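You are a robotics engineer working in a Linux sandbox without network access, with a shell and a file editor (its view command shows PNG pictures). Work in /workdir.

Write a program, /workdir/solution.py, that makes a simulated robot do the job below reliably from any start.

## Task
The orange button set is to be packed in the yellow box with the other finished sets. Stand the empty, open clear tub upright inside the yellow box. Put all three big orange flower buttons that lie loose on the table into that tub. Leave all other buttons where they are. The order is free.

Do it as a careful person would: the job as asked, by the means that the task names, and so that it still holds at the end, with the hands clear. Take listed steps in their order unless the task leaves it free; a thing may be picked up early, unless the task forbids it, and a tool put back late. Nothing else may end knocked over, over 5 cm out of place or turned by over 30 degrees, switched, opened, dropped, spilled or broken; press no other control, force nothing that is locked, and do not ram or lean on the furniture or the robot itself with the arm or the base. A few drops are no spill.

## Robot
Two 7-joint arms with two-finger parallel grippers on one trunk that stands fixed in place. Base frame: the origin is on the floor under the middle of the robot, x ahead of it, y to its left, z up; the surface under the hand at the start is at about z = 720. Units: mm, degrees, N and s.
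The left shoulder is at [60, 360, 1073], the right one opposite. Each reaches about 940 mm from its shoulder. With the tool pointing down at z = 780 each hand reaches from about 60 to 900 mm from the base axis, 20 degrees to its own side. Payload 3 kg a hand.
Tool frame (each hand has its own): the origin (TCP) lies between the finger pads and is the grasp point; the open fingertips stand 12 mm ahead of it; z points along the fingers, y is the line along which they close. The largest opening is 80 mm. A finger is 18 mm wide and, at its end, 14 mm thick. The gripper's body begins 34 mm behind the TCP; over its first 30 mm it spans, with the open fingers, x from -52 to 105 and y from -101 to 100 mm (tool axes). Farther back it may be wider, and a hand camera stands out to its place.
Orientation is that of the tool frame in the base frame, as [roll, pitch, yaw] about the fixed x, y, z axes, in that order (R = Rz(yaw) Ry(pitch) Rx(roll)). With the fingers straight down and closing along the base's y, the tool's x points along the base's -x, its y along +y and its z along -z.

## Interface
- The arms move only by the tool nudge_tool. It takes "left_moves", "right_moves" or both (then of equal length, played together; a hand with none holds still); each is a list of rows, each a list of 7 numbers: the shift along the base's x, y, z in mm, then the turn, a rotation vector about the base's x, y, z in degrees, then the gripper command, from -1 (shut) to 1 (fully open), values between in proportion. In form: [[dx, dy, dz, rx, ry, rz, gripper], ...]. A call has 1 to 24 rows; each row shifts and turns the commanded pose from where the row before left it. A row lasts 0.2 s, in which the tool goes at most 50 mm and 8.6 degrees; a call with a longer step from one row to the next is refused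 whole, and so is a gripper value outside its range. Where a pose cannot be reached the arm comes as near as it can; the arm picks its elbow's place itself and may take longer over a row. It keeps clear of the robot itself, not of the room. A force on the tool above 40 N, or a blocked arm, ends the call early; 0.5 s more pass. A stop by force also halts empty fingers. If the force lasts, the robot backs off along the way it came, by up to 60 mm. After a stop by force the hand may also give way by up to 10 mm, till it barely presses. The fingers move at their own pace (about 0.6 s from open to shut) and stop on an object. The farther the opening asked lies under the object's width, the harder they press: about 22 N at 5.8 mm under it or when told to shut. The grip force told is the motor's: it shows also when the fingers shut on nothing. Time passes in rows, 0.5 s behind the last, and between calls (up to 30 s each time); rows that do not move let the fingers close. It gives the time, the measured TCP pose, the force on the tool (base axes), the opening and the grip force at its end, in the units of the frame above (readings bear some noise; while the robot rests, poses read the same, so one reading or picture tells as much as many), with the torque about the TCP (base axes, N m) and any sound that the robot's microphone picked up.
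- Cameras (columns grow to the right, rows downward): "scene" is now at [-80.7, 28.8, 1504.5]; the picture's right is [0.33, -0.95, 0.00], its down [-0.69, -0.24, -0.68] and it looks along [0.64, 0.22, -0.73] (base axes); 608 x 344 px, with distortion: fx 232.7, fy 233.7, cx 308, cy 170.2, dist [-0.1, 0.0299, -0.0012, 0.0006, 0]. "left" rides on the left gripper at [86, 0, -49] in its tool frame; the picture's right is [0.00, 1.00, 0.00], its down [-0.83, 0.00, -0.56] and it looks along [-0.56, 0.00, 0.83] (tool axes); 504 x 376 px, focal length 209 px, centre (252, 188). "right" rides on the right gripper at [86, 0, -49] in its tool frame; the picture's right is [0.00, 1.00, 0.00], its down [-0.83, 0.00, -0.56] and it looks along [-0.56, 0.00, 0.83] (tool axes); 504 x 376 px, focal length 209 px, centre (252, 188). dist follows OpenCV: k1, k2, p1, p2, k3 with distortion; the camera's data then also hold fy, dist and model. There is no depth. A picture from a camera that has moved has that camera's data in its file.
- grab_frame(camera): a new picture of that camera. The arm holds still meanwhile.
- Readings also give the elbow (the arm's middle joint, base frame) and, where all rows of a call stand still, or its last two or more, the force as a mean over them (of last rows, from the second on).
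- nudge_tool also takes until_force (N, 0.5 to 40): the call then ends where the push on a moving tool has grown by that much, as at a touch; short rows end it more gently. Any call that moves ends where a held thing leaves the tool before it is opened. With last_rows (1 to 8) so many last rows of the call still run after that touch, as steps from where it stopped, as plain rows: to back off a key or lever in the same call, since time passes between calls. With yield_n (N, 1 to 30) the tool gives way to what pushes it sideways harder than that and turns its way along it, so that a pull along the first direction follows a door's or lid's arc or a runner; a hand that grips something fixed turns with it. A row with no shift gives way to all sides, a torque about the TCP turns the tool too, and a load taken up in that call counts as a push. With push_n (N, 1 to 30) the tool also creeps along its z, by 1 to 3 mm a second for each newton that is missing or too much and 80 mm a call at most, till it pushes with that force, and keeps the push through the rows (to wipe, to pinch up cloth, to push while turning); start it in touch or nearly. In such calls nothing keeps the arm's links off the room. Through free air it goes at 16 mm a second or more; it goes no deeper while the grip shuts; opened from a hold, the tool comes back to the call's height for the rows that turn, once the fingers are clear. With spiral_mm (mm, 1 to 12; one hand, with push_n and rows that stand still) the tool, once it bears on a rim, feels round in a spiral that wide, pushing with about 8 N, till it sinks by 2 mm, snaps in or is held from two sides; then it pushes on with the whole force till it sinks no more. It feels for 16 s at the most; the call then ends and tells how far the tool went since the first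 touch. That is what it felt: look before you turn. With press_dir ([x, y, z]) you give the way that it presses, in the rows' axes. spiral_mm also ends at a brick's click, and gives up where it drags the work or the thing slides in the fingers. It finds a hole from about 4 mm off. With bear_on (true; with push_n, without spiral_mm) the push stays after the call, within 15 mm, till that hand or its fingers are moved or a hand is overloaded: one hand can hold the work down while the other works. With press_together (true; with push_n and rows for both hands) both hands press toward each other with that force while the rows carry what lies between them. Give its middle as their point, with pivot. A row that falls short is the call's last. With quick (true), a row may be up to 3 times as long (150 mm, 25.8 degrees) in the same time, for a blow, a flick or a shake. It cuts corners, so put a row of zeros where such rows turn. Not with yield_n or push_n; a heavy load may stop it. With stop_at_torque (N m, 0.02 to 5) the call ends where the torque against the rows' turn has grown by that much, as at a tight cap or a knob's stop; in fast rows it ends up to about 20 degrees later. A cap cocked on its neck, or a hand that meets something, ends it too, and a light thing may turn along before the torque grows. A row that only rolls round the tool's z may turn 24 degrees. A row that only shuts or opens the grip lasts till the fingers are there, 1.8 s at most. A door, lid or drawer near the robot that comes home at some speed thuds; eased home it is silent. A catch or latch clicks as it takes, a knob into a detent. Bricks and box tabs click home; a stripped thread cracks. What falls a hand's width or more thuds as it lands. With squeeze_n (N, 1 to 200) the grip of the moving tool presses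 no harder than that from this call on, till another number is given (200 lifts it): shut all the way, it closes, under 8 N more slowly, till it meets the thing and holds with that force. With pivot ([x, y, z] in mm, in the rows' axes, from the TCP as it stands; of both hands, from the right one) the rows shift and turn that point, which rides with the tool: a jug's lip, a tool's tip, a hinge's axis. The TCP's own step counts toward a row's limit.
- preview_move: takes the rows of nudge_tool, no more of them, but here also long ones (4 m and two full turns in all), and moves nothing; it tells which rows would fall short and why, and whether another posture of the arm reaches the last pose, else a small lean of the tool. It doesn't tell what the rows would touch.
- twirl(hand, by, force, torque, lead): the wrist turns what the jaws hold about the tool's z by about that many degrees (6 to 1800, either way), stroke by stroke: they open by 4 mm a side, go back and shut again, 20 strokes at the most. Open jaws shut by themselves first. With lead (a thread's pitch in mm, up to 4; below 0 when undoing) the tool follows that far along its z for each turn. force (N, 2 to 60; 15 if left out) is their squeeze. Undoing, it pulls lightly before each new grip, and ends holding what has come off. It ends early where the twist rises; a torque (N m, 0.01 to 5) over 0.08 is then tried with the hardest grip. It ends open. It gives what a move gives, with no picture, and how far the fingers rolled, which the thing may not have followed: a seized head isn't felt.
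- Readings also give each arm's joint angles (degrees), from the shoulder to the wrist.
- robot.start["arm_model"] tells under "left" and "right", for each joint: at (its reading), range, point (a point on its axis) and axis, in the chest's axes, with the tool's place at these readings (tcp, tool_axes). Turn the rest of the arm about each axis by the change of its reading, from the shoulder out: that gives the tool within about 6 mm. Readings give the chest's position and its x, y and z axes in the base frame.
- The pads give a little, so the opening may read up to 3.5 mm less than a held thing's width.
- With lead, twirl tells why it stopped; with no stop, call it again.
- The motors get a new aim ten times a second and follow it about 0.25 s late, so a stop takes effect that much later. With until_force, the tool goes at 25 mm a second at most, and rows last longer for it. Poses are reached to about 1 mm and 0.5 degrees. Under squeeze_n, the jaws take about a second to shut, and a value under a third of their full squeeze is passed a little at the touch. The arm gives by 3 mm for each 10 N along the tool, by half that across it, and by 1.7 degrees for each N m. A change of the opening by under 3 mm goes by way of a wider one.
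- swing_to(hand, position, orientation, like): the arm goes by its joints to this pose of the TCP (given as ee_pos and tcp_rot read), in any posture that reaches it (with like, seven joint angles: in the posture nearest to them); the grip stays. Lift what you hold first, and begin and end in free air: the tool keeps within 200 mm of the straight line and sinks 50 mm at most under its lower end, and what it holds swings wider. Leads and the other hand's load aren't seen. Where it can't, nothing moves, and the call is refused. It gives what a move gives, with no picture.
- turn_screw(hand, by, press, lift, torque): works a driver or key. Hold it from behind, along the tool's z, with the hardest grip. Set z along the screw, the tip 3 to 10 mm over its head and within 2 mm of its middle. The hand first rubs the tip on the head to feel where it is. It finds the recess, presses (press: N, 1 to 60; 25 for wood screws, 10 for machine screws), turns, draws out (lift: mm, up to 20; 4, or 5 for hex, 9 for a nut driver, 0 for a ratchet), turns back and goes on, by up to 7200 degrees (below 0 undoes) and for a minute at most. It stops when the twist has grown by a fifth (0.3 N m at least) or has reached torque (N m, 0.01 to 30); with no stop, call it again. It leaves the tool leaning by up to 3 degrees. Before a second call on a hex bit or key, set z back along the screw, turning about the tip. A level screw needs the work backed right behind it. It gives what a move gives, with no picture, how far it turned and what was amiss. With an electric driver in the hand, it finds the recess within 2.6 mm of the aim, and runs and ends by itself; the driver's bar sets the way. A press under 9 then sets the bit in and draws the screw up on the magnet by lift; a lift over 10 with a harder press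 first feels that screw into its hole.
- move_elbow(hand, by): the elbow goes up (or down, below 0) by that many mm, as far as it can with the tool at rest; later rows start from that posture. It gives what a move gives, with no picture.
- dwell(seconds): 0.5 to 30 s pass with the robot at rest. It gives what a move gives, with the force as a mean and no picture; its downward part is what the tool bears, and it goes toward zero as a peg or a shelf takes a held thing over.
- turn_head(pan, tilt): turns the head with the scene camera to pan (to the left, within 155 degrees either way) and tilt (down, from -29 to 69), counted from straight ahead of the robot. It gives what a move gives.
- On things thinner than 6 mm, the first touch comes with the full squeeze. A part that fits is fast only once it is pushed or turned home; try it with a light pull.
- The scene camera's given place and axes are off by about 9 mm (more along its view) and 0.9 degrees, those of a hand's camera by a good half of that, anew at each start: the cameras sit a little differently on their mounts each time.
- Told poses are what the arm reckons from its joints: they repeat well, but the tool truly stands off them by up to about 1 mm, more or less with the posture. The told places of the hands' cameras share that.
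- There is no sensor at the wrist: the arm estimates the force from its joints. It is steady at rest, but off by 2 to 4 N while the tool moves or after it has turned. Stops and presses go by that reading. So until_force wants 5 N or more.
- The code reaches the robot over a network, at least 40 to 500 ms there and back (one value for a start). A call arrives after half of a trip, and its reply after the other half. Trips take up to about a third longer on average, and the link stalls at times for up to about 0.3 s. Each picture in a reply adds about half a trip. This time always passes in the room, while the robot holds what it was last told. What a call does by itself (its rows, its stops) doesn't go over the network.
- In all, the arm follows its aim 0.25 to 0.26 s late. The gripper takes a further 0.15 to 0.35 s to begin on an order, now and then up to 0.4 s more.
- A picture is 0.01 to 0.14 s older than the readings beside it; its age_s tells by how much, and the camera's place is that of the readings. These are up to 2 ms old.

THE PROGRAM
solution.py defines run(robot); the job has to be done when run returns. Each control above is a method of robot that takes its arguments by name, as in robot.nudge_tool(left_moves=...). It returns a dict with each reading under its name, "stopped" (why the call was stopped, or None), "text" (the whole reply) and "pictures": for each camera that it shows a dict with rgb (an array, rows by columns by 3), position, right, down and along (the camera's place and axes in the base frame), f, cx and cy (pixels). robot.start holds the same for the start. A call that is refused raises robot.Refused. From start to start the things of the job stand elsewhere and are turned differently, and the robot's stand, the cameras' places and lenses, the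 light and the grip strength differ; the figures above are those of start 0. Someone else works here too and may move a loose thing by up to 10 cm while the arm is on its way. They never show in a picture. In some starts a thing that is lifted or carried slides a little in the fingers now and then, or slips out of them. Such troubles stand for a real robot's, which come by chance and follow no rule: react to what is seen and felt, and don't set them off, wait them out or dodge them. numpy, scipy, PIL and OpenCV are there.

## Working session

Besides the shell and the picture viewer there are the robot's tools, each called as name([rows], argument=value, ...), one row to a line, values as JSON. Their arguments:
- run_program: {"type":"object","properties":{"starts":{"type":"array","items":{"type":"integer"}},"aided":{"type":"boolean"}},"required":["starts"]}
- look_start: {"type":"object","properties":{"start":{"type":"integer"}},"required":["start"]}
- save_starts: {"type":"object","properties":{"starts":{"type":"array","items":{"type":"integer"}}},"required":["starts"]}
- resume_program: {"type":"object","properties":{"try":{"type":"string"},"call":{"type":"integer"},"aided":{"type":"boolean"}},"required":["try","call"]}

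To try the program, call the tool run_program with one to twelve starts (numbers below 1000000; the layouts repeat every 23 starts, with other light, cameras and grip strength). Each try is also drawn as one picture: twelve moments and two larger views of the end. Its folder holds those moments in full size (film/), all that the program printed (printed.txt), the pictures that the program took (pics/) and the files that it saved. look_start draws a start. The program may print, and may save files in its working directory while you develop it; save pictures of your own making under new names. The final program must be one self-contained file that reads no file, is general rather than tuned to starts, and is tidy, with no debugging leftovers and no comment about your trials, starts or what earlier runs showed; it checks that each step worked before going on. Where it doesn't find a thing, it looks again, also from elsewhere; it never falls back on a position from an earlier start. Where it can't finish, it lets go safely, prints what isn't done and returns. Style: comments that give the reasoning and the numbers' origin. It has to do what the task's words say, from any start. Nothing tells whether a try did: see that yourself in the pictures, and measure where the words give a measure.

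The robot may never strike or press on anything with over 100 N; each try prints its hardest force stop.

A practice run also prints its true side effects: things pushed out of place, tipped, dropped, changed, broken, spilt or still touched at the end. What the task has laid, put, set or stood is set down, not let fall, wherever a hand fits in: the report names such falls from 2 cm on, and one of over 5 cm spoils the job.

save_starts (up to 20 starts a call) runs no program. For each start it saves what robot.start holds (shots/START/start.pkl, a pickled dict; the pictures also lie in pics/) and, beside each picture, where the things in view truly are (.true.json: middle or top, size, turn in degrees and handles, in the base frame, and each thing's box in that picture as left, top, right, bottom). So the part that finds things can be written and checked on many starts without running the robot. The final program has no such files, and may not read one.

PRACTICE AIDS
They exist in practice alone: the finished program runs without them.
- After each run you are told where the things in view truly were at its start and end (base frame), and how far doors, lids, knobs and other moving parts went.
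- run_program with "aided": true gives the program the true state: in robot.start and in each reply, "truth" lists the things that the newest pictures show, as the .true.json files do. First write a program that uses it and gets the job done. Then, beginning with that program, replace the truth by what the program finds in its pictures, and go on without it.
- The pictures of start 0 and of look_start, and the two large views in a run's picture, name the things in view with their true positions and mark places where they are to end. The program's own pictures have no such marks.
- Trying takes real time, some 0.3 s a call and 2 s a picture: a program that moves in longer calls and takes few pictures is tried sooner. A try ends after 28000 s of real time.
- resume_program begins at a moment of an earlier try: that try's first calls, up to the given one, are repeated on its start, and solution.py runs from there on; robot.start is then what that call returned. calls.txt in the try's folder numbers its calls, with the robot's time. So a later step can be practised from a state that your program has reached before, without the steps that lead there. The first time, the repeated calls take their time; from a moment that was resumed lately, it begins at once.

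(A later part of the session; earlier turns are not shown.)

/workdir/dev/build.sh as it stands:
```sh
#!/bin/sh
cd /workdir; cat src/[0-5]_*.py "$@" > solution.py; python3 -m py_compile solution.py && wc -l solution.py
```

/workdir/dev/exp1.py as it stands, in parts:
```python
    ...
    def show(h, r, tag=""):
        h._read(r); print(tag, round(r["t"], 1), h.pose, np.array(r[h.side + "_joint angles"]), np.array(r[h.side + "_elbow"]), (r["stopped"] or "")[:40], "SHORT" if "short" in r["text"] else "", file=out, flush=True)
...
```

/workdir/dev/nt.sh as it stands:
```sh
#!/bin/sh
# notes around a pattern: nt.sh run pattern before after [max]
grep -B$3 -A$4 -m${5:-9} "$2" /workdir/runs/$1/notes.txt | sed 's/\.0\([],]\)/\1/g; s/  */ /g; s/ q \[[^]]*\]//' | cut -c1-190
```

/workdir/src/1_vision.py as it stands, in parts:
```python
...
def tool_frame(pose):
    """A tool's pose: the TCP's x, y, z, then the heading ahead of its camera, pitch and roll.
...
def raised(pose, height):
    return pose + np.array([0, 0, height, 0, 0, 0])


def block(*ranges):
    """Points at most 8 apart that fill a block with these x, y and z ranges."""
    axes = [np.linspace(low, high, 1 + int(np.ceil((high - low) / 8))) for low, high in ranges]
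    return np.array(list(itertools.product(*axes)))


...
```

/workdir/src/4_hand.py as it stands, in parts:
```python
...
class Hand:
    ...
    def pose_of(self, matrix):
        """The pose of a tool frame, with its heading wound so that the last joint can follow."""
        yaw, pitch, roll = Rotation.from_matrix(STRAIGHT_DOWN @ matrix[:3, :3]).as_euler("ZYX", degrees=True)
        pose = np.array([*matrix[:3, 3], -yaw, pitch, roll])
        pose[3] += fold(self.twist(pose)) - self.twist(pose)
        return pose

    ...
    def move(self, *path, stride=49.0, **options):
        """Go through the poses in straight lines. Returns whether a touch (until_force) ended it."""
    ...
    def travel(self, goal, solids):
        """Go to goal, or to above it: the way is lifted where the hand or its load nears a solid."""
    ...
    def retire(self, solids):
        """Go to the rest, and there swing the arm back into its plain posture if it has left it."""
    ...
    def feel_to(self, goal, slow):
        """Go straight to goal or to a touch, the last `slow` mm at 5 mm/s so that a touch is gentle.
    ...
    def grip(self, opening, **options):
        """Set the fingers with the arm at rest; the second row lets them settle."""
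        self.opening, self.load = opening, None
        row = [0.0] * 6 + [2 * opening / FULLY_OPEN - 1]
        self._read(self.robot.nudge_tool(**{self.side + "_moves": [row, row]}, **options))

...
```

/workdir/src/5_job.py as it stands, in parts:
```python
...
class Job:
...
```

```bash
cd /workdir; for r in 012_start0 012_start14 013_start14 014_start0 014_start14 010_start0 009_start0; do echo == $r; grep -n "squeeze_n" runs/$r/solution.py | head -4; cat runs/$r/printed.txt | head -12 | cut -c1-200; done; cat runs/015_start0/calls.txt | sed -n 28,42p | cut -c1-250
```

```text
== 012_start0
892:        hand.grip(0.0, squeeze_n=15.0)
978:        hand.grip(0.0, squeeze_n=200.0)
Looking again, as the tub had to be moved for the hands to get on
Looking again, as the tub had to be moved for the hands to get on
Looking again, as the tub had to be moved for the hands to get on
Looking again, as the tub had to be moved for the hands to get on
Looking again, as the tub had to be moved for the hands to get on
Looking again, as the tub had to be moved for the hands to get on
Looking again, as the tub had to be moved for the hands to get on
Looking again, as the right hand did not get there: out of reach
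Traceback (most recent call last):
  File "solution.py", line 1171, in run
    try: _run0(robot)
         ~~~~~^^^^^^^
== 012_start14
892:        hand.grip(0.0, squeeze_n=15.0)
978:        hand.grip(0.0, squeeze_n=200.0)
Looking again, as the fingers did not get hold of a button
Looking again, as the fingers did not get hold of a button
Looking again, as the right hand did not get there: out of reach
Looking again, as the right hand did not get there: out of reach
Looking again, as the right hand did not get there: out of reach
Looking again, as the right hand did not get there: out of reach
Looking again, as the right hand did not get there: out of reach
Looking again, as the right hand did not get there: out of reach
Traceback (most recent call last):
  File "solution.py", line 1171, in run
    try: _run0(robot)
         ~~~~~^^^^^^^
== 013_start14
892:        hand.grip(0.0, squeeze_n=15.0)
978:        hand.grip(0.0, squeeze_n=200.0)
[ 264.9 -161.2  797.9  159.2    0.1   -0.1] [78.6, 22.5, -45.6, 149.4, -131.6, -21.3, 9.6] [151.9, -200.9, 1342.8]
[ 313.3 -133.   854.5   41.9   20.     0. ]
right hand would fall short: row 10, 11, 12, 13, 14, 15, 16, 17 (row 10: joint 5, 6, 7 at its end (1 is at the shoulder); short by 4.0 mm and 4.0 degrees; another posture of the arm reaches the last p
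t: 187.0
left_ee_pos: [380.7, 409.0, 999.6]
left_tcp_rot: [179.9, 0.1, -179.9]
left_wrist_force: [1.2, 1.5, -0.7]
left_moment: [-0.06, 0.14, 0.04]
left_gripper_width: 79.9
left_gripper_force: 0.1
left_joint angles: [14.5, -38.6, -24.7, 163.1, -18.9, 54.3, 6.0]
left_elbow: [-65.9, 428.0, 1366.9]
== 014_start0
892:        hand.grip(0.0, squeeze_n=15.0)
978:        hand.grip(0.0, squeeze_n=200.0)
== 014_start14
892:        hand.grip(0.0, squeeze_n=15.0)
978:        hand.grip(0.0, squeeze_n=200.0)
== 010_start0
47:        a.go('left',p+[0,0,ZT],R,squeeze_n=SOFT,extra=3)
go left [632.2 182.3 880. ] -> [632.2, 181.8, 880.5] [-173.2, -0.3, -85.7] [0.0, 0.0, -1.5] 2.3 None [] 28.2
go left [632.2 182.3 807. ] -> [632.5, 182.5, 806.5] [-173.0, 0.1, -85.9] [-0.2, 1.4, -1.1] 2.3 None [] 29.9
go left [632.2 182.3 782. ] -> [632.8, 182.3, 781.2] [-173.0, 0.1, -85.9] [-2.2, -0.2, 1.5] 2.3 None [] 33.4
   T sorting tub [685.0, 186.0, 758.0] -86.0 3 [735.0, 781.0]
go left [632.8 182.3 781.2] -> [632.6, 182.3, 781.4] [-173.0, 0.1, -86.4] [-2.4, 1.0, 0.4] 12.2 None [] 35.5
   T sorting tub [686.0, 189.0, 755.0] -86.0 7 [727.0, 784.0]
go left [627.3 182.  822. ] -> [626.8, 182.0, 822.2] [-172.9, 0.0, -85.9] [-1.8, 2.8, -0.3] 12.2 None [] 38.6
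go left [632.2 182.3 900. ] -> [632.4, 183.2, 900.5] [-172.9, 0.0, -85.9] [-0.7, 0.4, -0.1] 12.2 None [] 40.3
   T sorting tub [686.0, 189.0, 755.0] -86.0 7 [727.0, 784.0]
== 009_start0
47:        a.go('left',p+[0,0,ZT],R,squeeze_n=SOFT,extra=3)
go left [650.1 183.6 880. ] -> [635.4, 178.4, 880.3] [-174.4, -2.5, 140.4] [0.4, -0.4, 0.6] 0.0 stopped in row 18 (left hand): the held thing left the tool; the commanded pose is now the measured one 
go left [650.1 183.6 804. ] -> [650.3, 182.7, 803.6] [-172.8, -0.2, 93.7] [-3.3, -4.1, 0.9] 0.0 None [] 33.1
go left [650.1 183.6 779. ] -> [650.6, 184.9, 779.2] [-173.1, 0.1, 94.3] [1.2, 1.0, 0.0] 0.0 None [] 36.5
   T sorting tub [600.0, 165.0, 755.0] 118.0 8 [726.0, 783.0]
go left [650.6 184.9 779.2] -> [650.5, 185.0, 779.3] [-173.1, 0.1, 94.3] [1.7, 2.2, -0.3] 11.9 None [] 38.6
   T sorting tub [605.0, 165.0, 754.0] 118.0 8 [726.0, 782.0]
go left [655.  183.9 819. ] -> [654.7, 184.4, 819.1] [-173.1, 0.1, 93.8] [0.9, 1.6, -1.3] 11.9 None [] 41.5
go left [650.1 183.6 900. ] -> [650.8, 183.3, 900.4] [-172.7, -0.2, 93.9] [1.9, 2.5, -0.8] 11.9 None [] 43.2
   T sorting tub [602.0, 160.0, 750.0] 105.0 10 [719.0, 781.0]
28 56.5 s nudge_tool
29 57.7 s nudge_tool
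30 59.3 s nudge_tool
31 63.2 s nudge_tool
32 63.5 s grab_frame
33 65.7 s nudge_tool
34 66.1 s grab_frame
35 69.3 s nudge_tool
36 71.5 s nudge_tool
37 71.8 s grab_frame
38 74.2 s nudge_tool
39 74.5 s grab_frame
40 82.8 s nudge_tool
41 83.1 s grab_frame
42 87.8 s nudge_tool
```

```bash
cd /workdir; for r in 015_start1 015_start3; do echo == $r; dev/nt.sh $r "lost what" 8 0; done; echo; for r in 015_start9 015_start22; do echo == $r; dev/nt.sh $r "did not get hold" 8 0; done
```

```text
== 015_start1
 56.3 look 9 pick_button right T tub [([348, -41, 740], 77, 0, [720, 760])] B [[441, -252, 722]]
 58.1 right [ 441.2 -254.3 756.7 110. 0.3 0.1] w 36.0 
 61.3 right [ 441.5 -253. 732.5 109.9 0.1 -0.3] w 36.0 stopped in row 11 (right hand): the force on the tool change 
 62.4 right [ 440.8 -252.8 733.3 109.9 0.1 -0.3] w 36.0 
 64.9 right [ 440.9 -252.9 733. 109.9 0.1 -0.3] w 18.0 
 64.9 > put_button
 66.2 right [ 440.2 -253.7 778.8 109.9 0.1 -0.4] w 18.0 
 69.2 right [360.4 -49.1 779.1 167.9 -0.1 0. ] w 0.0 stopped in row 9 (right hand): the held thing left the tool; 
 69.2 ! put_button the right hand lost what it held
--
 167.3 look 21 pick_button right T tub [([348, -41, 740], 77, 0, [720, 760])] B [[532, -426, 722]]
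 169.2 right [ 532.7 -426.2 757.8 -30. 0.1 -0. ] w 35.7 
 172.9 right [ 531.9 -425.5 732.3 -30. -0.2 -0. ] w 35.7 stopped in row 13 (right hand): the force on the tool change 
 174.0 right [ 532. -425.6 732.3 -30. -0.2 -0.1] w 35.7 
 176.6 right [ 532. -425.6 732.4 -30. -0.2 -0.1] w 18.0 
 176.6 > put_button
 177.7 right [ 531.6 -426. 779.1 -29.9 -0.2 -0. ] w 18.0 
 181.2 right [ 494.6 -217.3 779.4 61.2 0.1 0. ] w 0.0 stopped in row 13 (right hand): the held thing left the tool 
 181.2 ! put_button the right hand lost what it held
== 015_start3
 70.1 look 13 pick_button right T tub [([362, 68, 740], -19, 0, [720, 760])] B [[374, 81, 724], [382, 141, 722], [245, -46, 722]]
 71.0 right [245.5 -45.6 757. 0. 0.4 0.1] w 35.9 
 74.0 right [245.8 -45.9 732.4 0. 0. -0.1] w 35.9 stopped in row 12 (right hand): the force on the tool change 
 74.7 right [245.8 -45.8 733.4 0. 0. -0.1] w 35.9 
 77.1 right [245.5 -45.4 733.3 0. 0. -0.1] w 17.9 
 77.1 > put_button
 77.8 right [246. -44.8 779.1 0. -0.1 -0.1] w 17.9 
 80.2 right [347.7 40.1 778.3 62.1 0. 0.2] w 0.0 stopped in row 10 (right hand): the held thing left the tool 
 80.2 ! put_button the right hand lost what it held

== 015_start9
 47.1 > pick_button
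 53.4 right [ 357.1 -129.3 791.2 110.3 0.2 -0.2] w 36.5 
 53.4 look 9 pick_button right T tub [([545, -214, 740], -39, 0, [720, 760])] B [[330, -212, 722], [401, 73, 722], [356, -128, 722]]
 55.0 right [ 356. -128.7 757.8 109.9 -0.1 0.2] w 36.5 
 58.5 right [ 356. -129.7 732.2 109.9 0. 0. ] w 36.5 stopped in row 13 (right hand): the force on the tool change 
 59.6 right [ 356.1 -129.5 733.3 109.9 0. 0. ] w 36.5 
 63.1 right [ 356.1 -129.4 732.8 109.9 0. 0. ] w 0.0 
 64.8 right [ 356.1 -129.4 732.8 109.9 0. 0. ] w 36.0 
 64.8 ! pick_button the fingers did not get hold of a button
== 015_start22
 44.6 > pick_button
 51.2 left [388.8 169.5 792.1 -70. -0.2 0.3] w 35.9 
 51.2 look 9 pick_button left T tub [([379, -224, 740], 64, 0, [720, 760])] B [[706, -206, 722], [389, 169, 722], [476, -105, 722]]
 52.9 left [390.2 169.1 756.7 -69.9 0.3 -0. ] w 35.9 
 56.0 left [389.6 168.7 732.4 -70.1 -0.3 -0.1] w 35.9 stopped in row 11 (left hand): the force on the tool changed 
 57.0 left [389.1 168.8 733.2 -70.1 -0.3 -0.1] w 35.9 
 59.9 left [389.2 168.8 733.2 -70.1 -0.3 -0.1] w 0.0 
 61.5 left [389.2 168.8 733.2 -70.1 -0.3 -0.1] w 35.9 
 61.5 ! pick_button the fingers did not get hold of a button
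```

```bash
cd /workdir; for r in 015_start22 015_start9 015_start1 015_start3 015_start14; do echo == $r; grep -E "look [0-9]+ (inspect|pick|put|stand)|! |< survey" runs/$r/notes.txt | sed 's/\.0\([],]\)/\1/g; s/  */ /g' | cut -c1-200; done
```

```text
== 015_start22
 44.6 look 8 inspect_tub left T tub [([379, -224, 740], 64, 0, [720, 760])] B [[706, -206, 722], [389, 169, 722], [476, -105, 722]]
 44.6 < survey box [667.1 154.9 720. 2.9 0. 0. ] stock [ 641.6 -466.7 720. -3.1 0. 0. ] loose [ 706. -205.9 476.2 -104.9 388.9 169.1] up [-0.1 1. 0. ]
 51.2 look 9 pick_button left T tub [([379, -224, 740], 64, 0, [720, 760])] B [[706, -206, 722], [389, 169, 722], [476, -105, 722]]
 61.5 ! pick_button the fingers did not get hold of a button
 87.2 look 14 inspect_tub right T tub [([379, -224, 740], 64, 0, [720, 760])] B [[706, -206, 722], [305, 182, 722], [476, -105, 722]]
 87.2 < survey box [667.4 154.9 720. 3. 0. 0. ] stock [ 641.4 -466.7 720. -3.1 0. 0. ] loose [ 705.9 -205.9 476.2 -105.2 305.1 182.8] up [-0.1 1. 0. ]
 93.6 look 15 pick_button right T tub [([379, -224, 740], 64, 0, [720, 760])] B [[706, -206, 722], [305, 182, 722], [476, -105, 722]]
 107.8 look 16 put_button right T tub [([379, -224, 740], 64, 0, [720, 760])] B [[706, -206, 722], [393, -236, 768], [476, -105, 722]]
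 121.4 look 17 inspect_tub right T tub [([379, -224, 740], 64, 0, [720, 760])] B [[706, -206, 722], [394, -239, 724], [476, -105, 722]]
 127.1 look 18 pick_button right T tub [([379, -224, 740], 64, 0, [720, 760])] B [[706, -206, 722], [394, -239, 724], [476, -105, 722]]
 135.4 ! put_button the tub is out of this hand's reach
 171.4 look 23 inspect_tub right T tub [([379, -224, 740], 64, 0, [720, 760])] B [[706, -206, 722], [394, -239, 724], [380, 61, 722]]
 171.4 < survey box [667.1 154.7 720. 2.8 0. 0. ] stock [ 641.4 -466.8 720. -3. 0. 0. ] loose [ 706. -205.9 379.3 59.8] up [-0.1 1. 0. ]
 176.9 look 24 pick_button right T tub [([379, -224, 740], 64, 0, [720, 760])] B [[706, -206, 722], [394, -239, 724], [380, 61, 722]]
 185.4 ! put_button the tub is out of this hand's reach
== 015_start9
 47.1 look 8 inspect_tub right T tub [([545, -214, 740], -39, 0, [720, 760])] B [[330, -212, 722], [401, 73, 722], [356, -128, 722]]
 47.1 < survey box [668.2 106.3 720. 3.2 0. 0. ] stock [ 642.2 -516.4 720. -2.5 0. 0. ] loose [ 330.3 -211.6 401. 73.5 356.5 -128.5] up [-0.1 1. 0. ]
 53.4 look 9 pick_button right T tub [([545, -214, 740], -39, 0, [720, 760])] B [[330, -212, 722], [401, 73, 722], [356, -128, 722]]
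 64.8 ! pick_button the fingers did not get hold of a button
 93.3 look 14 inspect_tub right T tub [([545, -214, 740], -39, 0, [720, 760])] B [[330, -212, 722], [286, -126, 722]]
 93.3 < survey box [668.2 106.3 720. 3.2 0. 0. ] stock [ 642.1 -516.1 720. -2.6 0. 0. ] loose [ 330.7 -212.5 401.5 73.3 286.9 -125.5] up [-0.1 1. 0. ]
 99.5 look 15 pick_button right T tub [([545, -214, 740], -39, 0, [720, 760])] B [[330, -212, 722], [401, 73, 722], [286, -126, 722]]
 114.2 look 16 put_button right T tub [([545, -214, 740], -39, 0, [720, 760])] B [[330, -212, 722], [556, -208, 769], [286, -126, 722]]
 125.0 look 17 inspect_tub right T tub [([545, -214, 740], -39, 0, [720, 760])] B [[330, -212, 722], [554, -209, 724], [286, -126, 722]]
 129.8 look 18 pick_button right T tub [([545, -214, 740], -39, 0, [720, 760])] B [[330, -212, 722], [286, -126, 722]]
 143.2 look 19 put_button right T tub [([545, -214, 740], -39, 0, [720, 760])] B [[330, -212, 722], [554, -209, 724], [541, -228, 767]]
 154.2 look 20 inspect_tub right T tub [([545, -214, 740], -39, 0, [720, 760])] B [[330, -212, 722], [554, -209, 724], [540, -230, 724]]
 158.3 look 21 pick_button right T tub [([545, -214, 740], -39, 0, [720, 760])] B [[330, -212, 722], [554, -209, 724], [540, -230, 724]]
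 171.7 look 22 put_button right T tub [([545, -214, 740], -39, 0, [720, 760])] B [[543, -205, 767], [554, -209, 724], [540, -230, 724]]
 182.5 look 23 inspect_tub right T tub [([545, -214, 740], -39, 0, [720, 760])] B [[543, -206, 726], [555, -209, 724], [540, -229, 724]]
 191.2 look 24 pick_tub left T tub [([545, -214, 740], -39, 0, [720, 760])] B [[543, -206, 726], [555, -209, 724], [540, -229, 724]]
 202.3 look 25 stand_tub_in_box left T tub [([668, 116, 826], 3, 1, [805, 847])] B [[660, 121, 813], [671, 126, 810], [674, 101, 810]]
 202.3 ! stand_tub_in_box the box is no longer where it was seen
 241.2 look 30 inspect_tub right T tub [([381, 58, 740], 4, 0, [720, 760])] B [[373, 63, 726], [384, 69, 724], [387, 44, 724]]
 241.2 < survey box [668.3 106. 720. 3.2 0. 0. ] stock [ 641.4 -516.1 720. -2.3 0. 0. ] loose [] up [-0.1 1. 0. ]
 250.3 look 31 pick_tub left T tub [([381, 58, 740], 4, 0, [720, 760])] B [[373, 63, 726], [384, 69, 724], [387, 44, 724]]
 261.2 look 32 stand_tub_in_box left T tub [([668, 117, 827], 4, 2, [805, 849])] B [[658, 122, 813], [671, 129, 810], [675, 103, 810]]
 261.2 ! stand_tub_in_box the box is no longer where it was seen
== 015_start1
 45.8 look 8 inspect_tub left T tub [([348, -41, 740], 77, 0, [720, 760])] B [[532, -426, 722], [441, -252, 722]]
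 45.8 < survey box [668. 105. 720. 3.2 0. 0. ] stock [ 641.6 -517.8 720. -2.6 0. 0. ] loose [ 441.3 -252.7 531.7 -426.3 377.2 168.1] up [-0.1 1. 0. ]
 56.3 look 9 pick_button right T tub [([348, -41, 740], 77, 0, [720, 760])] B [[441, -252, 722]]
 69.2 ! put_button the right hand lost what it held
 100.3 look 14 inspect_tub right T tub [([348, -41, 740], 77, 0, [720, 760])] B [[378, 168, 722], [419, -137, 722]]
 100.3 < survey box [667.9 104.8 720. 3.2 0. 0. ] stock [ 642. -517.8 720. -2.2 0. 0. ] loose [ 532.1 -426.1 377.1 168.3 419. -138.4] up [-0.1 1. 0. ]
 105.2 look 15 pick_button right T tub [([348, -41, 740], 77, 0, [720, 760])] B [[378, 168, 722], [419, -137, 722]]
 117.9 look 16 put_button right T tub [([348, -41, 740], 77, 0, [720, 760])] B [[355, -48, 767]]
 131.3 look 17 inspect_tub right T tub [([348, -41, 740], 77, 0, [720, 760])] B [[378, 168, 722], [358, -49, 724]]
 135.7 look 18 pick_button right T tub [([348, -41, 740], 77, 0, [720, 760])] B [[378, 168, 722]]
 148.8 look 19 put_button right T tub [([348, -41, 740], 77, 0, [720, 760])] B [[330, -43, 768], [358, -49, 724]]
 162.3 look 20 inspect_tub right T tub [([348, -41, 740], 77, 0, [720, 760])] B [[331, -44, 724], [358, -49, 724]]
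 167.3 look 21 pick_button right T tub [([348, -41, 740], 77, 0, [720, 760])] B [[532, -426, 722]]
 181.2 ! put_button the right hand lost what it held
 211.2 look 26 inspect_tub right T tub [([348, -41, 740], 77, 0, [720, 760])] B [[331, -44, 724], [358, -49, 724]]
 211.2 < survey box [667.4 104.9 720. 3.2 0. 0. ] stock [ 641.8 -517.5 720. -2.5 0. 0. ] loose [ 521. -293.4] up [-0.1 1. 0. ]
 216.7 look 27 pick_button right T tub [([348, -41, 740], 77, 0, [720, 760])] B [[521, -293, 722], [331, -44, 724], [358, -49, 724]]
 230.4 look 28 put_button right T tub [([348, -41, 740], 77, 0, [720, 760])] B [[347, -34, 768], [331, -44, 724], [358, -49, 724]]
 244.3 look 29 inspect_tub right T tub [([348, -41, 740], 76, 0, [720, 760])] B [[349, -36, 726], [331, -44, 724], [358, -49, 724]]
 255.9 look 30 pick_tub left T tub [([348, -41, 740], 76, 0, [720, 760])] B [[349, -36, 726], [331, -44, 724], [358, -49, 724]]
 267.5 look 31 stand_tub_in_box left T tub [([668, 118, 825], 4, 2, [804, 847])] B [[674, 120, 810], [659, 134, 809], [662, 106, 809]]
 267.5 ! stand_tub_in_box the box is no longer where it was seen
== 015_start3
 36.9 look 8 inspect_tub left T tub [([417, 14, 740], -21, 0, [720, 760])] B [[446, -82, 722], [382, 141, 722], [245, -46, 722]]
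 36.9 < survey box [590.4 170.3 720. 3.4 0. 0. ] stock [ 641.9 -466.4 720. -3.2 0. 0. ] loose [382.3 140.8 446.5 -81.9 245.4 -46. ] up [ 0.1 -1. -0. ]
 41.2 look 9 pick_button left T tub [([362, 68, 740], -19, 0, [720, 760])] B [[446, -82, 722]]
 51.3 look 10 put_button left T tub [([362, 68, 740], -19, 0, [720, 760])] B [[427, 26, 768], [382, 141, 722], [245, -46, 722]]
 54.1 look 11 put_button left T tub [([362, 68, 740], -19, 0, [720, 760])] B [[372, 79, 768], [382, 141, 722]]
 62.9 look 12 inspect_tub left T tub [([362, 68, 740], -19, 0, [720, 760])] B [[374, 81, 724], [382, 141, 722], [245, -46, 722]]
 70.1 look 13 pick_button right T tub [([362, 68, 740], -19, 0, [720, 760])] B [[374, 81, 724], [382, 141, 722], [245, -46, 722]]
 80.2 ! put_button the right hand lost what it held
 103.7 look 18 inspect_tub right T tub [([362, 68, 740], -19, 0, [720, 760])] B [[374, 81, 724], [382, 141, 722], [287, -5, 722]]
 103.7 < survey box [590.6 170.1 720. 3.5 0. 0. ] stock [ 642.4 -466.5 720. -3.2 0. 0. ] loose [382.5 140.4 287.3 -5.3] up [ 0.1 -1. -0. ]
 107.4 look 19 pick_button right T tub [([362, 68, 740], -19, 0, [720, 760])] B [[374, 81, 724], [382, 141, 722], [287, -5, 722]]
 118.1 look 20 put_button right T tub [([362, 68, 740], -19, 0, [720, 760])] B [[374, 81, 724], [382, 141, 722], [363, 52, 768]]
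 126.5 look 21 inspect_tub right T tub [([362, 68, 740], -19, 0, [720, 760])] B [[374, 81, 724], [382, 141, 722], [372, 79, 727]]
 150.9 look 26 inspect_tub right T tub [([362, 68, 740], -19, 0, [720, 760])] B [[374, 81, 724], [382, 141, 722], [372, 79, 727]]
 150.9 < survey box [590.4 170.7 720. 3.4 0. 0. ] stock [ 642.1 -466. 720. -3.4 0. 0. ] loose [383. 141.6] up [ 0.1 -1. -0. ]
 153.5 look 27 pick_button right T tub [([362, 68, 740], -19, 0, [720, 760])] B [[374, 81, 724], [382, 141, 722], [372, 79, 727]]
 163.0 look 28 put_button right T tub [([362, 68, 740], -19, 0, [720, 760])] B [[374, 81, 724], [363, 53, 768], [372, 79, 727]]
 171.7 look 29 inspect_tub right T tub [([362, 68, 740], -19, 0, [720, 760])] B [[374, 81, 724], [371, 80, 730]]
== 015_start14
 38.0 look 8 inspect_tub left T tub [([282, -161, 740], 69, 0, [720, 760])] B [[596, -388, 722], [574, -240, 722]]
 38.0 < survey box [645.1 124.8 720. 2.7 0. 0. ] stock [ 642.6 -515.2 720. -1.8 0. 0. ] loose [ 574.3 -239.9 596. -387.5 496.9 37.9] up [ 0. -1. -0.]
 44.0 look 9 pick_tub left T tub [([282, -161, 740], 69, 0, [720, 760])] B [[596, -388, 722], [574, -240, 722]]
 63.9 look 10 inspect_tub left T tub [([461, -141, 740], -60, 0, [720, 760])] B [[596, -388, 722], [497, 38, 722], [574, -240, 722]]
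 74.0 look 11 pick_button right T tub [([461, -141, 740], -60, 0, [720, 760])] B [[596, -388, 722], [497, 38, 722], [574, -240, 722]]
 85.0 look 12 put_button right T tub [([461, -141, 740], -60, 0, [720, 760])] B [[596, -388, 722], [497, 38, 722], [478, -139, 769]]
 93.6 look 13 inspect_tub right T tub [([461, -141, 740], -60, 0, [720, 760])] B [[596, -388, 722], [497, 38, 722], [477, -138, 724]]
 97.0 look 14 pick_button right T tub [([461, -141, 740], -60, 0, [720, 760])] B [[596, -388, 722], [497, 38, 722], [477, -138, 724]]
 108.6 look 15 put_button right T tub [([461, -141, 740], -60, 0, [720, 760])] B [[596, -388, 722], [446, -154, 767], [477, -138, 724]]
 117.8 look 16 inspect_tub right T tub [([461, -141, 740], -60, 0, [720, 760])] B [[596, -388, 722], [472, -141, 727], [478, -138, 724]]
 142.3 look 21 inspect_tub right T tub [([461, -141, 740], -60, 0, [720, 760])] B [[472, -141, 727], [478, -138, 724]]
 142.3 < survey box [645.6 124.8 720. 2.8 0. 0. ] stock [ 642.4 -515.8 720. -2.4 0. 0. ] loose [ 595.2 -387.1] up [ 0. -1. -0.]
 145.4 look 22 pick_button right T tub [([461, -141, 740], -60, 0, [720, 760])] B [[596, -388, 722], [472, -141, 727], [478, -138, 724]]
 157.6 look 23 put_button right T tub [([461, -141, 740], -60, 0, [720, 760])] B [[455, -150, 766], [472, -141, 727], [478, -138, 724]]
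 166.7 look 24 inspect_tub right T tub [([461, -141, 740], -60, 0, [720, 760])] B [[481, -133, 729], [471, -141, 727], [478, -138, 724]]
 216.9 look 35 inspect_tub left T tub [([461, -141, 740], -60, 0, [720, 760])] B [[481, -133, 729], [471, -141, 727]]
 216.9 < survey box [644.4 124.4 720. 2.9 0. 0. ] stock [ 642.8 -516.1 720. -3.1 0. 0. ] loose [] up [ 0. -1. -0.]
 221.7 look 36 pick_tub left T tub [([461, -141, 740], -60, 0, [720, 760])] B [[481, -133, 729], [471, -141, 727]]
 230.9 look 37 stand_tub_in_box left T tub [([646, 109, 827], 2, 1, [805, 848])] B [[644, 131, 815], [649, 118, 814]]
 241.6 look 38 inspect_tub left T tub [([648, 109, 755], 4, 2, [732, 777])] B [[645, 131, 743], [650, 118, 742], [651, 126, 738]]
 243.1 look 39 inspect_tub left T tub [([648, 109, 755], 4, 2, [732, 777])] B [[645, 131, 743], [650, 118, 742], [651, 126, 738]]
```

```bash
cd /workdir; cat > src/8_exp.py <<'EOF'


def run(robot):
    np.set_printoptions(suppress=True, precision=1)
    job = Job(robot); h = job.hands["right"]; job.hands["left"].retire([])
    def buttons():
        r = robot.grab_frame(camera="right")
        return [np.array(t["centre"]) for t in r["truth"] if t["name"].startswith("20 mm") and "centre" in t]
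    place = np.array([430., -200, 722])
    for k, (sq, lift) in enumerate([(15, .7), (200, .7), (15, .7), (8, .7), (200, .7), (15, .7), (15, 1.5)]):
        try:
            h.grip(36.0); h.travel(np.r_[place[:2] - [60, 0], 900, 0, 20, 0], [])
            b = min(buttons(), key=lambda p: np.linalg.norm(p - place)); place = b
            pose = h.pose_of(tool_frame([b[0], b[1], 732, 30, 0, 0]))
            h.travel(raised(pose, 60), []); h.move(raised(pose, 15)); h.feel_to(raised(pose, -3), 8)
            h.move(raised(h.pose, lift)); h.grip(0.0, squeeze_n=float(sq))
            print(k, "sq", sq, "z", round(h.pose[2], 1), "w", h.width, end=" ")
            if h.width < 10: print("missed"); continue
            h.load = block((-9, 9), (-9, 9), (12, 12))
            h.move(raised(pose, 47)); n = 0
            for n in range(3):
                h.travel(raised(pose, 47) + [20, 110, 0, 50, 0, 0], []); h.travel(raised(pose, 47), [])
            print("held w", h.width)
            h.move(raised(pose, 12)); h.feel_to(raised(pose, 1), 3); h.grip(36.0); h.move(raised(pose, 60))
        except Trouble as e:
            print("leg", n, e, h.pose); h.move(raised(h.pose, 60))
EOF
dev/build.sh src/8_exp.py
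```

```text
1190 solution.py
```

run_program(starts=[0,1,9], aided=true)

```text
start 0: the program ran to its end; ended at 229 s after 120 calls; force stops 0; side effects: none; picture: runs/016_start0/film.png
truly, at the start (base frame, mm): sorting tub middle [369.0, -98.0, 740.0], turned -171.0 degrees; yellow box top [642.0, 171.0, 722.0], turned -86.0 degrees; 20 mm spare flower button middle [481.0, -192.0, 722.0], turned -166.0 degrees; 20 mm spare flower button middle [486.0, -126.0, 722.0], turned -66.0 degrees; yellow box middle [642.0, 171.0, 761.0], turned -86.0 degrees; silver button bag middle [636.0, 159.0, 732.0], its own corners [[684.0, 151.0, 730.0], [665.0, 197.0, 743.0], [593.0, 169.0, 736.0], [612.0, 123.0, 724.0]], 100% lying open; 12 mm domed button middle [633.0, 164.0, 732.0], turned -77.0 degrees; 12 mm button middle [596.0, 185.0, 729.0], turned -59.0 degrees; 12 mm button middle [607.0, 182.0, 729.0], turned -59.0 degrees; 12 mm button middle [600.0, 172.0, 729.0], turned -75.0 degrees; 18 mm spare button middle [530.0, -240.0, 722.0], turned -90.0 degrees; 12 mm button middle [603.0, 195.0, 727.0], turned -52.0 degrees; grey button bag middle [612.0, 168.0, 727.0], its own corners [[622.0, 216.0, 724.0], [574.0, 199.0, 732.0], [600.0, 126.0, 727.0], [648.0, 143.0, 722.0]], 100% lying open; orange button bag middle [632.0, 183.0, 728.0], its own corners [[680.0, 177.0, 722.0], [658.0, 224.0, 726.0], [589.0, 191.0, 734.0], [610.0, 144.0, 729.0]], 100% lying open; 12 mm domed button middle [642.0, 156.0, 729.0], turned -77.0 degrees; 12 mm button middle [614.0, 198.0, 725.0], turned -74.0 degrees
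truly, at the end (base frame, mm): sorting tub middle [369.0, -98.0, 740.0], turned -171.0 degrees; yellow box top [642.0, 171.0, 722.0], turned -86.0 degrees; 20 mm spare flower button middle [493.0, -96.0, 722.0], turned -128.0 degrees; 20 mm spare flower button middle [484.0, -126.0, 722.0], turned -69.0 degrees; 18 mm spare button middle [530.0, -240.0, 722.0], turned -90.0 degrees; empty zip bag middle [696.0, -42.0, 721.0], its own corners [[651.0, -61.0, 721.0], [694.0, -91.0, 721.0], [738.0, -27.0, 721.0], [696.0, 3.0, 724.0]], 100% lying open; empty zip bag middle [662.0, 24.0, 722.0], its own corners [[616.0, 40.0, 720.0], [627.0, -11.0, 721.0], [703.0, 6.0, 723.0], [692.0, 57.0, 723.0]], 100% lying open; unzipped bag middle [699.0, -227.0, 721.0], its own corners [[719.0, -182.0, 721.0], [667.0, -189.0, 720.0], [678.0, -266.0, 721.0], [729.0, -259.0, 721.0]], 100% lying open; empty zip bag middle [668.0, 31.0, 723.0], its own corners [[645.0, 75.0, 720.0], [619.0, 30.0, 721.0], [686.0, -9.0, 723.0], [713.0, 36.0, 723.0]], 100% lying open; empty zip bag middle [688.0, 32.0, 721.0], its own corners [[691.0, 81.0, 721.0], [646.0, 56.0, 720.0], [682.0, -12.0, 721.0], [728.0, 12.0, 721.0]], 100% lying open; empty zip bag middle [705.0, 35.0, 721.0], its own corners [[659.0, 18.0, 720.0], [700.0, -14.0, 720.0], [747.0, 48.0, 720.0], [706.0, 80.0, 721.0]], 100% lying open; empty zip bag middle [732.0, 1.0, 725.0], its own corners [[735.0, -48.0, 721.0], [777.0, -18.0, 722.0], [732.0, 45.0, 727.0], [690.0, 15.0, 726.0]], 100% lying open; empty zip bag middle [719.0, 34.0, 723.0], its own corners [[705.0, 81.0, 722.0], [671.0, 42.0, 725.0], [730.0, -9.0, 722.0], [764.0, 30.0, 721.0]], 100% lying open; empty zip bag middle [769.0, -54.0, 721.0], its own corners [[723.0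, -72.0, 721.0], [764.0, -103.0, 722.0], [811.0, -41.0, 721.0], [770.0, -9.0, 722.0]], 100% lying open; empty zip bag middle [733.0, 31.0, 725.0], its own corners [[720.0, 79.0, 724.0], [684.0, 41.0, 726.0], [741.0, -13.0, 723.0], [777.0, 25.0, 722.0]], 100% lying open; empty zip bag middle [738.0, 33.0, 721.0], its own corners [[709.0, -7.0, 722.0], [761.0, -11.0, 720.0], [766.0, 67.0, 720.0], [715.0, 71.0, 722.0]], 100% lying open
0 sq 15 z 733.1 w 17.5 held w 17.5
1 sq 200 z 732.8 w 17.2 leg 2 the right hand lost what it held [ 479.7 -189.5  779.1   32.1    0.1    0.1]
2 sq 15 z 732.4 w 17.5 leg 2 the right hand lost what it held [ 476.7 -193.7  779.3   30.2   -0.3    0.2]
3 sq 8 z 732.6 w 17.8 held w 17.8
4 sq 200 z 733.1 w 17.2 held w 17.2
5 sq 15 z 732.9 w 17.5 leg 0 the right hand lost what it held [ 481.6 -164.9  780.4   38.3   -0.3   -0.1]
6 sq 15 z 733.0 w 17.5 held w 17.8

start 1: the program crashed; ended at 151 s after 74 calls; force stops 0; side effects: none; picture: runs/016_start1/film.png
truly, at the start (base frame, mm): sorting tub middle [348.0, -41.0, 740.0], turned -13.0 degrees; yellow box top [668.0, 104.0, 722.0], turned -87.0 degrees; 20 mm spare flower button middle [532.0, -426.0, 722.0], turned -25.0 degrees; 20 mm spare flower button middle [378.0, 168.0, 722.0], turned -175.0 degrees; 20 mm spare flower button middle [441.0, -252.0, 722.0], turned -136.0 degrees; yellow box middle [668.0, 104.0, 761.0], turned -87.0 degrees; pink button bag middle [626.0, 100.0, 724.0], its own corners [[607.0, 146.0, 725.0], [577.0, 104.0, 727.0], [640.0, 59.0, 723.0], [670.0, 101.0, 723.0]], 100% lying open; 15 mm flower button middle [601.0, -484.0, 733.0], turned -57.0 degrees; grey button bag middle [638.0, 102.0, 727.0], its own corners [[649.0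, 150.0, 724.0], [600.0, 133.0, 732.0], [625.0, 60.0, 727.0], [674.0, 77.0, 722.0]], 100% lying open; 12.5 mm button middle [571.0, -434.0, 722.0], turned -70.0 degrees; 12.5 mm button middle [566.0, -393.0, 722.0], turned -50.0 degrees; 12.5 mm button middle [592.0, -412.0, 722.0], turned -90.0 degrees; empty zip bag middle [618.0, -19.0, 723.0], its own corners [[595.0, 25.0, 720.0], [569.0, -20.0, 721.0], [636.0, -59.0, 723.0], [663.0, -14.0, 723.0]], 100% lying open; empty zip bag middle [612.0, -26.0, 722.0], its own corners [[566.0, -10.0, 720.0], [577.0, -61.0, 721.0], [653.0, -43.0, 723.0], [642.0, 7.0, 723.0]], 100% lying open; 12.5 mm domed button middle [593.0, -498.0, 727.0], turned 167.0 degrees; 12.5 mm domed button middle [604.0, -504.0, 730.0], turned 135.0 degrees
truly, at the end (base frame, mm): sorting tub middle [348.0, -41.0, 740.0], turned -13.0 degrees; yellow box top [668.0, 104.0, 722.0], turned -87.0 degrees; 20 mm spare flower button middle [378.0, 168.0, 722.0], turned -175.0 degrees; 20 mm spare flower button middle [546.0, -168.0, 722.0], turned -96.0 degrees; 18 mm spare button middle [480.0, -290.0, 722.0], turned -90.0 degrees; unzipped bag middle [649.0, -277.0, 721.0], its own corners [[669.0, -232.0, 721.0], [617.0, -239.0, 720.0], [628.0, -316.0, 721.0], [679.0, -309.0, 721.0]], 100% lying open; empty zip bag middle [646.0, -92.0, 721.0], its own corners [[601.0, -111.0, 721.0], [644.0, -141.0, 721.0], [688.0, -77.0, 721.0], [646.0, -47.0, 724.0]], 100% lying open; empty zip bag middle [612.0, -26.0, 722.0], its own corners [[566.0, -10.0, 720.0], [577.0, -61.0, 721.0], [653.0, -43.0, 723.0], [642.0, 7.0, 723.0]], 100% lying open; empty zip bag middle [618.0, -19.0, 723.0], its own corners [[595.0, 25.0, 720.0], [569.0, -20.0, 721.0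], [636.0, -59.0, 723.0], [663.0, -14.0, 723.0]], 100% lying open; empty zip bag middle [719.0, -104.0, 721.0], its own corners [[673.0, -122.0, 721.0], [714.0, -153.0, 722.0], [761.0, -91.0, 721.0], [720.0, -59.0, 722.0]], 100% lying open; empty zip bag middle [682.0, -49.0, 725.0], its own corners [[685.0, -98.0, 721.0], [727.0, -68.0, 722.0], [682.0, -4.0, 727.0], [640.0, -34.0, 726.0]], 100% lying open; empty zip bag middle [638.0, -18.0, 721.0], its own corners [[641.0, 31.0, 721.0], [596.0, 7.0, 720.0], [632.0, -62.0, 721.0], [678.0, -38.0, 721.0]], 100% lying open; empty zip bag middle [655.0, -14.0, 721.0], its own corners [[609.0, -32.0, 720.0], [650.0, -64.0, 720.0], [697.0, -1.0, 720.0], [656.0, 30.0, 721.0]], 100% lying open; empty zip bag middle [669.0, -16.0, 723.0], its own corners [[655.0, 31.0, 722.0], [621.0, -8.0, 725.0], [680.0, -59.0, 722.0], [714.0, -20.0, 721.0]], 100% lying open; empty zip bag middle [683.0, -19.0, 725.0], its own corners [[670.0, 29.0, 724.0], [634.0, -9.0, 726.0], [691.0, -62.0, 723.0], [727.0, -25.0, 722.0]], 100% lying open; empty zip bag middle [688.0, -17.0, 721.0], its own corners [[659.0, -57.0, 722.0], [711.0, -60.0, 720.0], [716.0, 17.0, 720.0], [664.0, 21.0, 722.0]], 100% lying open
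0 sq 15 z 733.3 w 17.7 held w 17.4
1 sq 200 z 733.4 w 17.1 held w 17.1
2 sq 15 z 732.8 w 17.4 leg 1 the right hand lost what it held [ 461.1 -140.7  778.5   79.7   -0.1   -0.1]
3 sq 8 z 733.2 w 0.0 missed
4 sq 200 z 732.8 w 17.4 leg 1 the right hand lost what it held [ 540.8 -190.2  779.5   30.1   -0.1   -0.1]
Traceback (most recent call last):
  File "solution.py", line 1186, in run
    h.travel(raised(pose, 47) + [20, 110, 0, 50, 0, 0], []); h.travel(raised(pose, 47), [])
                                                             ~~~~~~~~^^^^^^^^^^^^^^^^^^^^^^
  File "solution.py", line 612, in travel
    self.move(*way)
    ~~~~~~~~~^^^^^^
  File "solution.py", line 580, in move
    raise Trouble(f"the {self.side} hand lost what it held")
<run_path>.Trouble: the right hand lost what it held

During handling of the above exception, another exception occurred:

Traceback (most recent call last):
  File "solution.py", line 1190, in run
    print("leg", n, e, h.pose); h.move(raised(h.pose, 60))
                                ~~~~~~^^^^^^^^^^^^^^^^^^^^
  File "solution.py", line 584, in move
    raise Trouble(f"the {self.side} hand did not get there: {stopped or 'out of reach'}")
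<run_path>.Trouble: the right hand did not get there: stopped in row 1 (right hand): the held thing left the tool; the commanded pose is now the measured one

start 9: the program ran to its end; ended at 260 s after 134 calls; force stops 0; side effects: none; picture: runs/016_start9/film.png
truly, at the start (base frame, mm): sorting tub middle [545.0, -214.0, 740.0], turned 51.0 degrees; yellow box top [668.0, 104.0, 722.0], turned -87.0 degrees; 20 mm spare flower button middle [330.0, -212.0, 722.0], turned 22.0 degrees; 20 mm spare flower button middle [356.0, -128.0, 722.0], turned -16.0 degrees; 18 mm spare button middle [480.0, -290.0, 722.0], turned -90.0 degrees; yellow box middle [668.0, 104.0, 761.0], turned -87.0 degrees; 12 mm button middle [622.0, 119.0, 729.0], turned -60.0 degrees; 12 mm button middle [626.0, 105.0, 729.0], turned -75.0 degrees; 12 mm button middle [603.0, 103.0, 724.0], turned -69.0 degrees; 12 mm button middle [603.0, 115.0, 724.0], turned -81.0 degrees; 12 mm button middle [634.0, 115.0, 729.0], turned -59.0 degrees; 12 mm button middle [611.0, 125.0, 724.0], turned -68.0 degrees; 12 mm button middle [614.0, 108.0, 724.0], turned -89.0 degrees; 12 mm button middle [613.0, 95.0, 724.0], turned -64.0 degrees; pink button bag middle [626.0, 100.0, 724.0], its own corners [[607.0, 146.0, 725.0], [577.0, 103.0, 727.0], [640.0, 58.0, 723.0], [670.0, 101.0, 723.0]], 100% lying open; grey button bag middle [638.0, 102.0, 727.0], its own corners [[649.0, 150.0, 724.0], [600.0, 133.0, 732.0], [625.0, 60.0, 727.0], [674.0, 76.0, 722.0]], 100% lying open
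truly, at the end (base frame, mm): sorting tub middle [545.0, -214.0, 740.0], turned 51.0 degrees; yellow box top [668.0, 104.0, 722.0], turned -87.0 degrees; 20 mm spare flower button middle [329.0, -210.0, 722.0], turned 12.0 degrees; 20 mm spare flower button middle [401.0, 73.0, 722.0], turned -159.0 degrees; 20 mm spare flower button middle [356.0, -128.0, 722.0], turned -16.0 degrees; 18 mm spare button middle [480.0, -290.0, 722.0], turned -90.0 degrees; unzipped bag middle [649.0, -277.0, 721.0], its own corners [[669.0, -232.0, 721.0], [617.0, -239.0, 720.0], [628.0, -316.0, 721.0], [679.0, -309.0, 721.0]], 100% lying open; empty zip bag middle [612.0, -26.0, 722.0], its own corners [[566.0, -10.0, 720.0], [577.0, -61.0, 721.0], [653.0, -44.0, 723.0], [642.0, 7.0, 723.0]], 100% lying open; empty zip bag middle [646.0, -92.0, 721.0], its own corners [[601.0, -111.0, 721.0], [644.0, -141.0, 721.0], [688.0, -77.0, 721.0], [646.0, -47.0, 724.0]], 100% lying open; empty zip bag middle [618.0, -19.0, 723.0], its own corners [[595.0, 25.0, 720.0], [569.0, -20.0, 721.0], [636.0, -59.0, 723.0], [663.0, -14.0, 723.0]], 100% lying open; empty zip bag middle [638.0, -18.0, 721.0], its own corners [[641.0, 31.0, 721.0], [596.0, 6.0, 720.0], [632.0, -62.0, 721.0], [678.0, -38.0, 721.0]], 100% lying open; empty zip bag middle [655.0, -15.0, 721.0], its own corners [[609.0, -32.0, 720.0], [650.0, -64.0, 720.0], [697.0, -2.0, 720.0], [656.0, 30.0, 721.0]], 100% lying open; empty zip bag middle [682.0, -49.0, 725.0], its own corners [[685.0, -98.0, 721.0], [727.0, -68.0, 722.0], [682.0, -5.0, 727.0], [640.0, -35.0, 726.0]], 100% lying open; empty zip bag middle [669.0, -16.0, 723.0], its own corners [[655.0, 31.0, 722.0], [621.0, -8.0, 725.0], [680.0, -59.0, 722.0], [714.0, -20.0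, 721.0]], 100% lying open; empty zip bag middle [683.0, -19.0, 725.0], its own corners [[670.0, 29.0, 724.0], [634.0, -9.0, 726.0], [691.0, -63.0, 723.0], [727.0, -25.0, 722.0]], 100% lying open; empty zip bag middle [719.0, -104.0, 721.0], its own corners [[673.0, -122.0, 721.0], [714.0, -153.0, 722.0], [761.0, -91.0, 721.0], [720.0, -59.0, 722.0]], 100% lying open
0 sq 15 z 733.4 w 17.8 held w 17.8
1 sq 200 z 732.7 w 17.0 held w 17.0
2 sq 15 z 733.6 w 17.5 held w 17.5
3 sq 8 z 733.4 w 17.8 held w 17.8
4 sq 200 z 733.5 w 17.0 held w 17.0
5 sq 15 z 733.1 w 17.5 held w 17.5
6 sq 15 z 733.5 w 17.5 held w 17.5
```

```bash
cd /workdir; cat > dev/show.py <<'EOF'
import sys, pickle, numpy as np
from PIL import Image
# show.py out cols scale run:idx ...
out, cols, scale = sys.argv[1], int(sys.argv[2]), float(sys.argv[3]); ims=[]; C={}
for a in sys.argv[4:]:
    r,i=a.split(':')
    if r not in C: C[r]=pickle.load(open(f'/workdir/runs/{r}/log.pkl','rb'))
    im=Image.fromarray(np.asarray(C[r][int(i)]['pic']['rgb'],np.uint8)); ims.append(im.resize((int(im.width*scale),int(im.height*scale)),Image.LANCZOS))
w,h=ims[0].size; M=Image.new('RGB',(w*cols,h*((len(ims)+cols-1)//cols)))
for k,im in enumerate(ims): M.paste(im,(k%cols*w,k//cols*h))
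M.save(out)
EOF
python3 dev/show.py /tmp/a.png 3 1 015_start9:25 015_start1:31 015_start14:37 015_start9:24 015_start14:38 015_start14:39; dev/nt.sh 015_start14 "> stand_tub_in_box" 0 42
```

```text
 216.9 > stand_tub_in_box
 216.9 < plan_carry (array([52., 0., 40.]), np.float64(-0.9876883405951378), array([645.1, 111.4, 740. , 182.9, 0. , 0. ]))
 216.9 > pick_tub
 221.7 left [ 432.1 -88.2 810.2 -149.9 0.1 -9.2] w 26.1 
 221.7 look 36 pick_tub left T tub [([461, -141, 740], -60, 0, [720, 760])] B [[481, -133, 729], [471, -141, 727]]
 221.7 < see_tub True [ 461.3 -139.1 720. 119.7 0. 0. ] tilt 0.0 [0.84, 0.84, 0.34]
 223.4 left [ 433.2 -90.9 784.5 -150.5 -0.2 -8.8] w 26.1 
 225.6 left [ 435.9 -93.4 760.1 -150.4 0.2 -9.1] w 26.1 
 227.0 left [ 435.9 -93.4 760.2 -149.9 0.2 -9.1] w 2.0 
 228.1 left [ 435.3 -93.5 779.8 -150. 0.2 -9. ] w 2.0 
 230.9 left [593.4 109.7 847.5 -87.5 0. -9.2] w 2.0 
 230.9 look 37 stand_tub_in_box left T tub [([646, 109, 827], 2, 1, [805, 848])] B [[644, 131, 815], [649, 118, 814]]
 230.9 < see_box True [646.2 124.4 720. 3. 0. 0. ] [([645, 124, 761], 3, 0, [720, 802])]
 230.9 < held_tub Fit(pose=array([ 644.1, 111.8, 808.3, -178.9, -2.1, 0.1]), score=0.8270358293166343)
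 230.9 > let_go_of_tub
 233.3 left [595.5 107.9 795.3 -87. 0.1 -8.8] w 2.0 
 235.9 left [594.8 109.1 779.2 -87. 0.1 -8.7] w 2.0 
 237.2 left [594.8 109.1 779.3 -86.5 0.1 -8.7] w 13.9 
 238.8 left [591.2 109. 804. -86.5 0.1 -8.8] w 13.9 
 239.7 left [590.3 109.3 844.3 -86.6 0. -8.9] w 13.9 
 239.7 > inspect_tub
 241.6 left [604.8 68.3 869.6 -87.2 25.1 -0.2] w 79.9 
 241.6 look 38 inspect_tub left T tub [([648, 109, 755], 4, 2, [732, 777])] B [[645, 131, 743], [650, 118, 742], [651, 126, 738]]
 243.1 left [693.3 74.1 868.1 -86.8 25. 0.3] w 79.9 
 243.1 look 39 inspect_tub left T tub [([648, 109, 755], 4, 2, [732, 777])] B [[645, 131, 743], [650, 118, 742], [651, 126, 738]]
 243.1 < see_box True [645.6 123.4 720. 2.8 0. 0. ] [([645, 124, 761], 3, 0, [720, 802])]
 243.1 < see_tub True [647.3 110.2 735.7 4.3 3.9 2.5] tilt 4.6 [0.83, 0.83, 0.57]
 243.1 < inspect_tub True packed 2
 243.1 > free_hands
 249.1 left [ 460.2 479.2 1000.5 -0.1 -0.5 -0.1] w 79.9 
 250.1 right [ 459.5 -480.5 999.5 0.2 -0.1 0.1] w 79.9 
```

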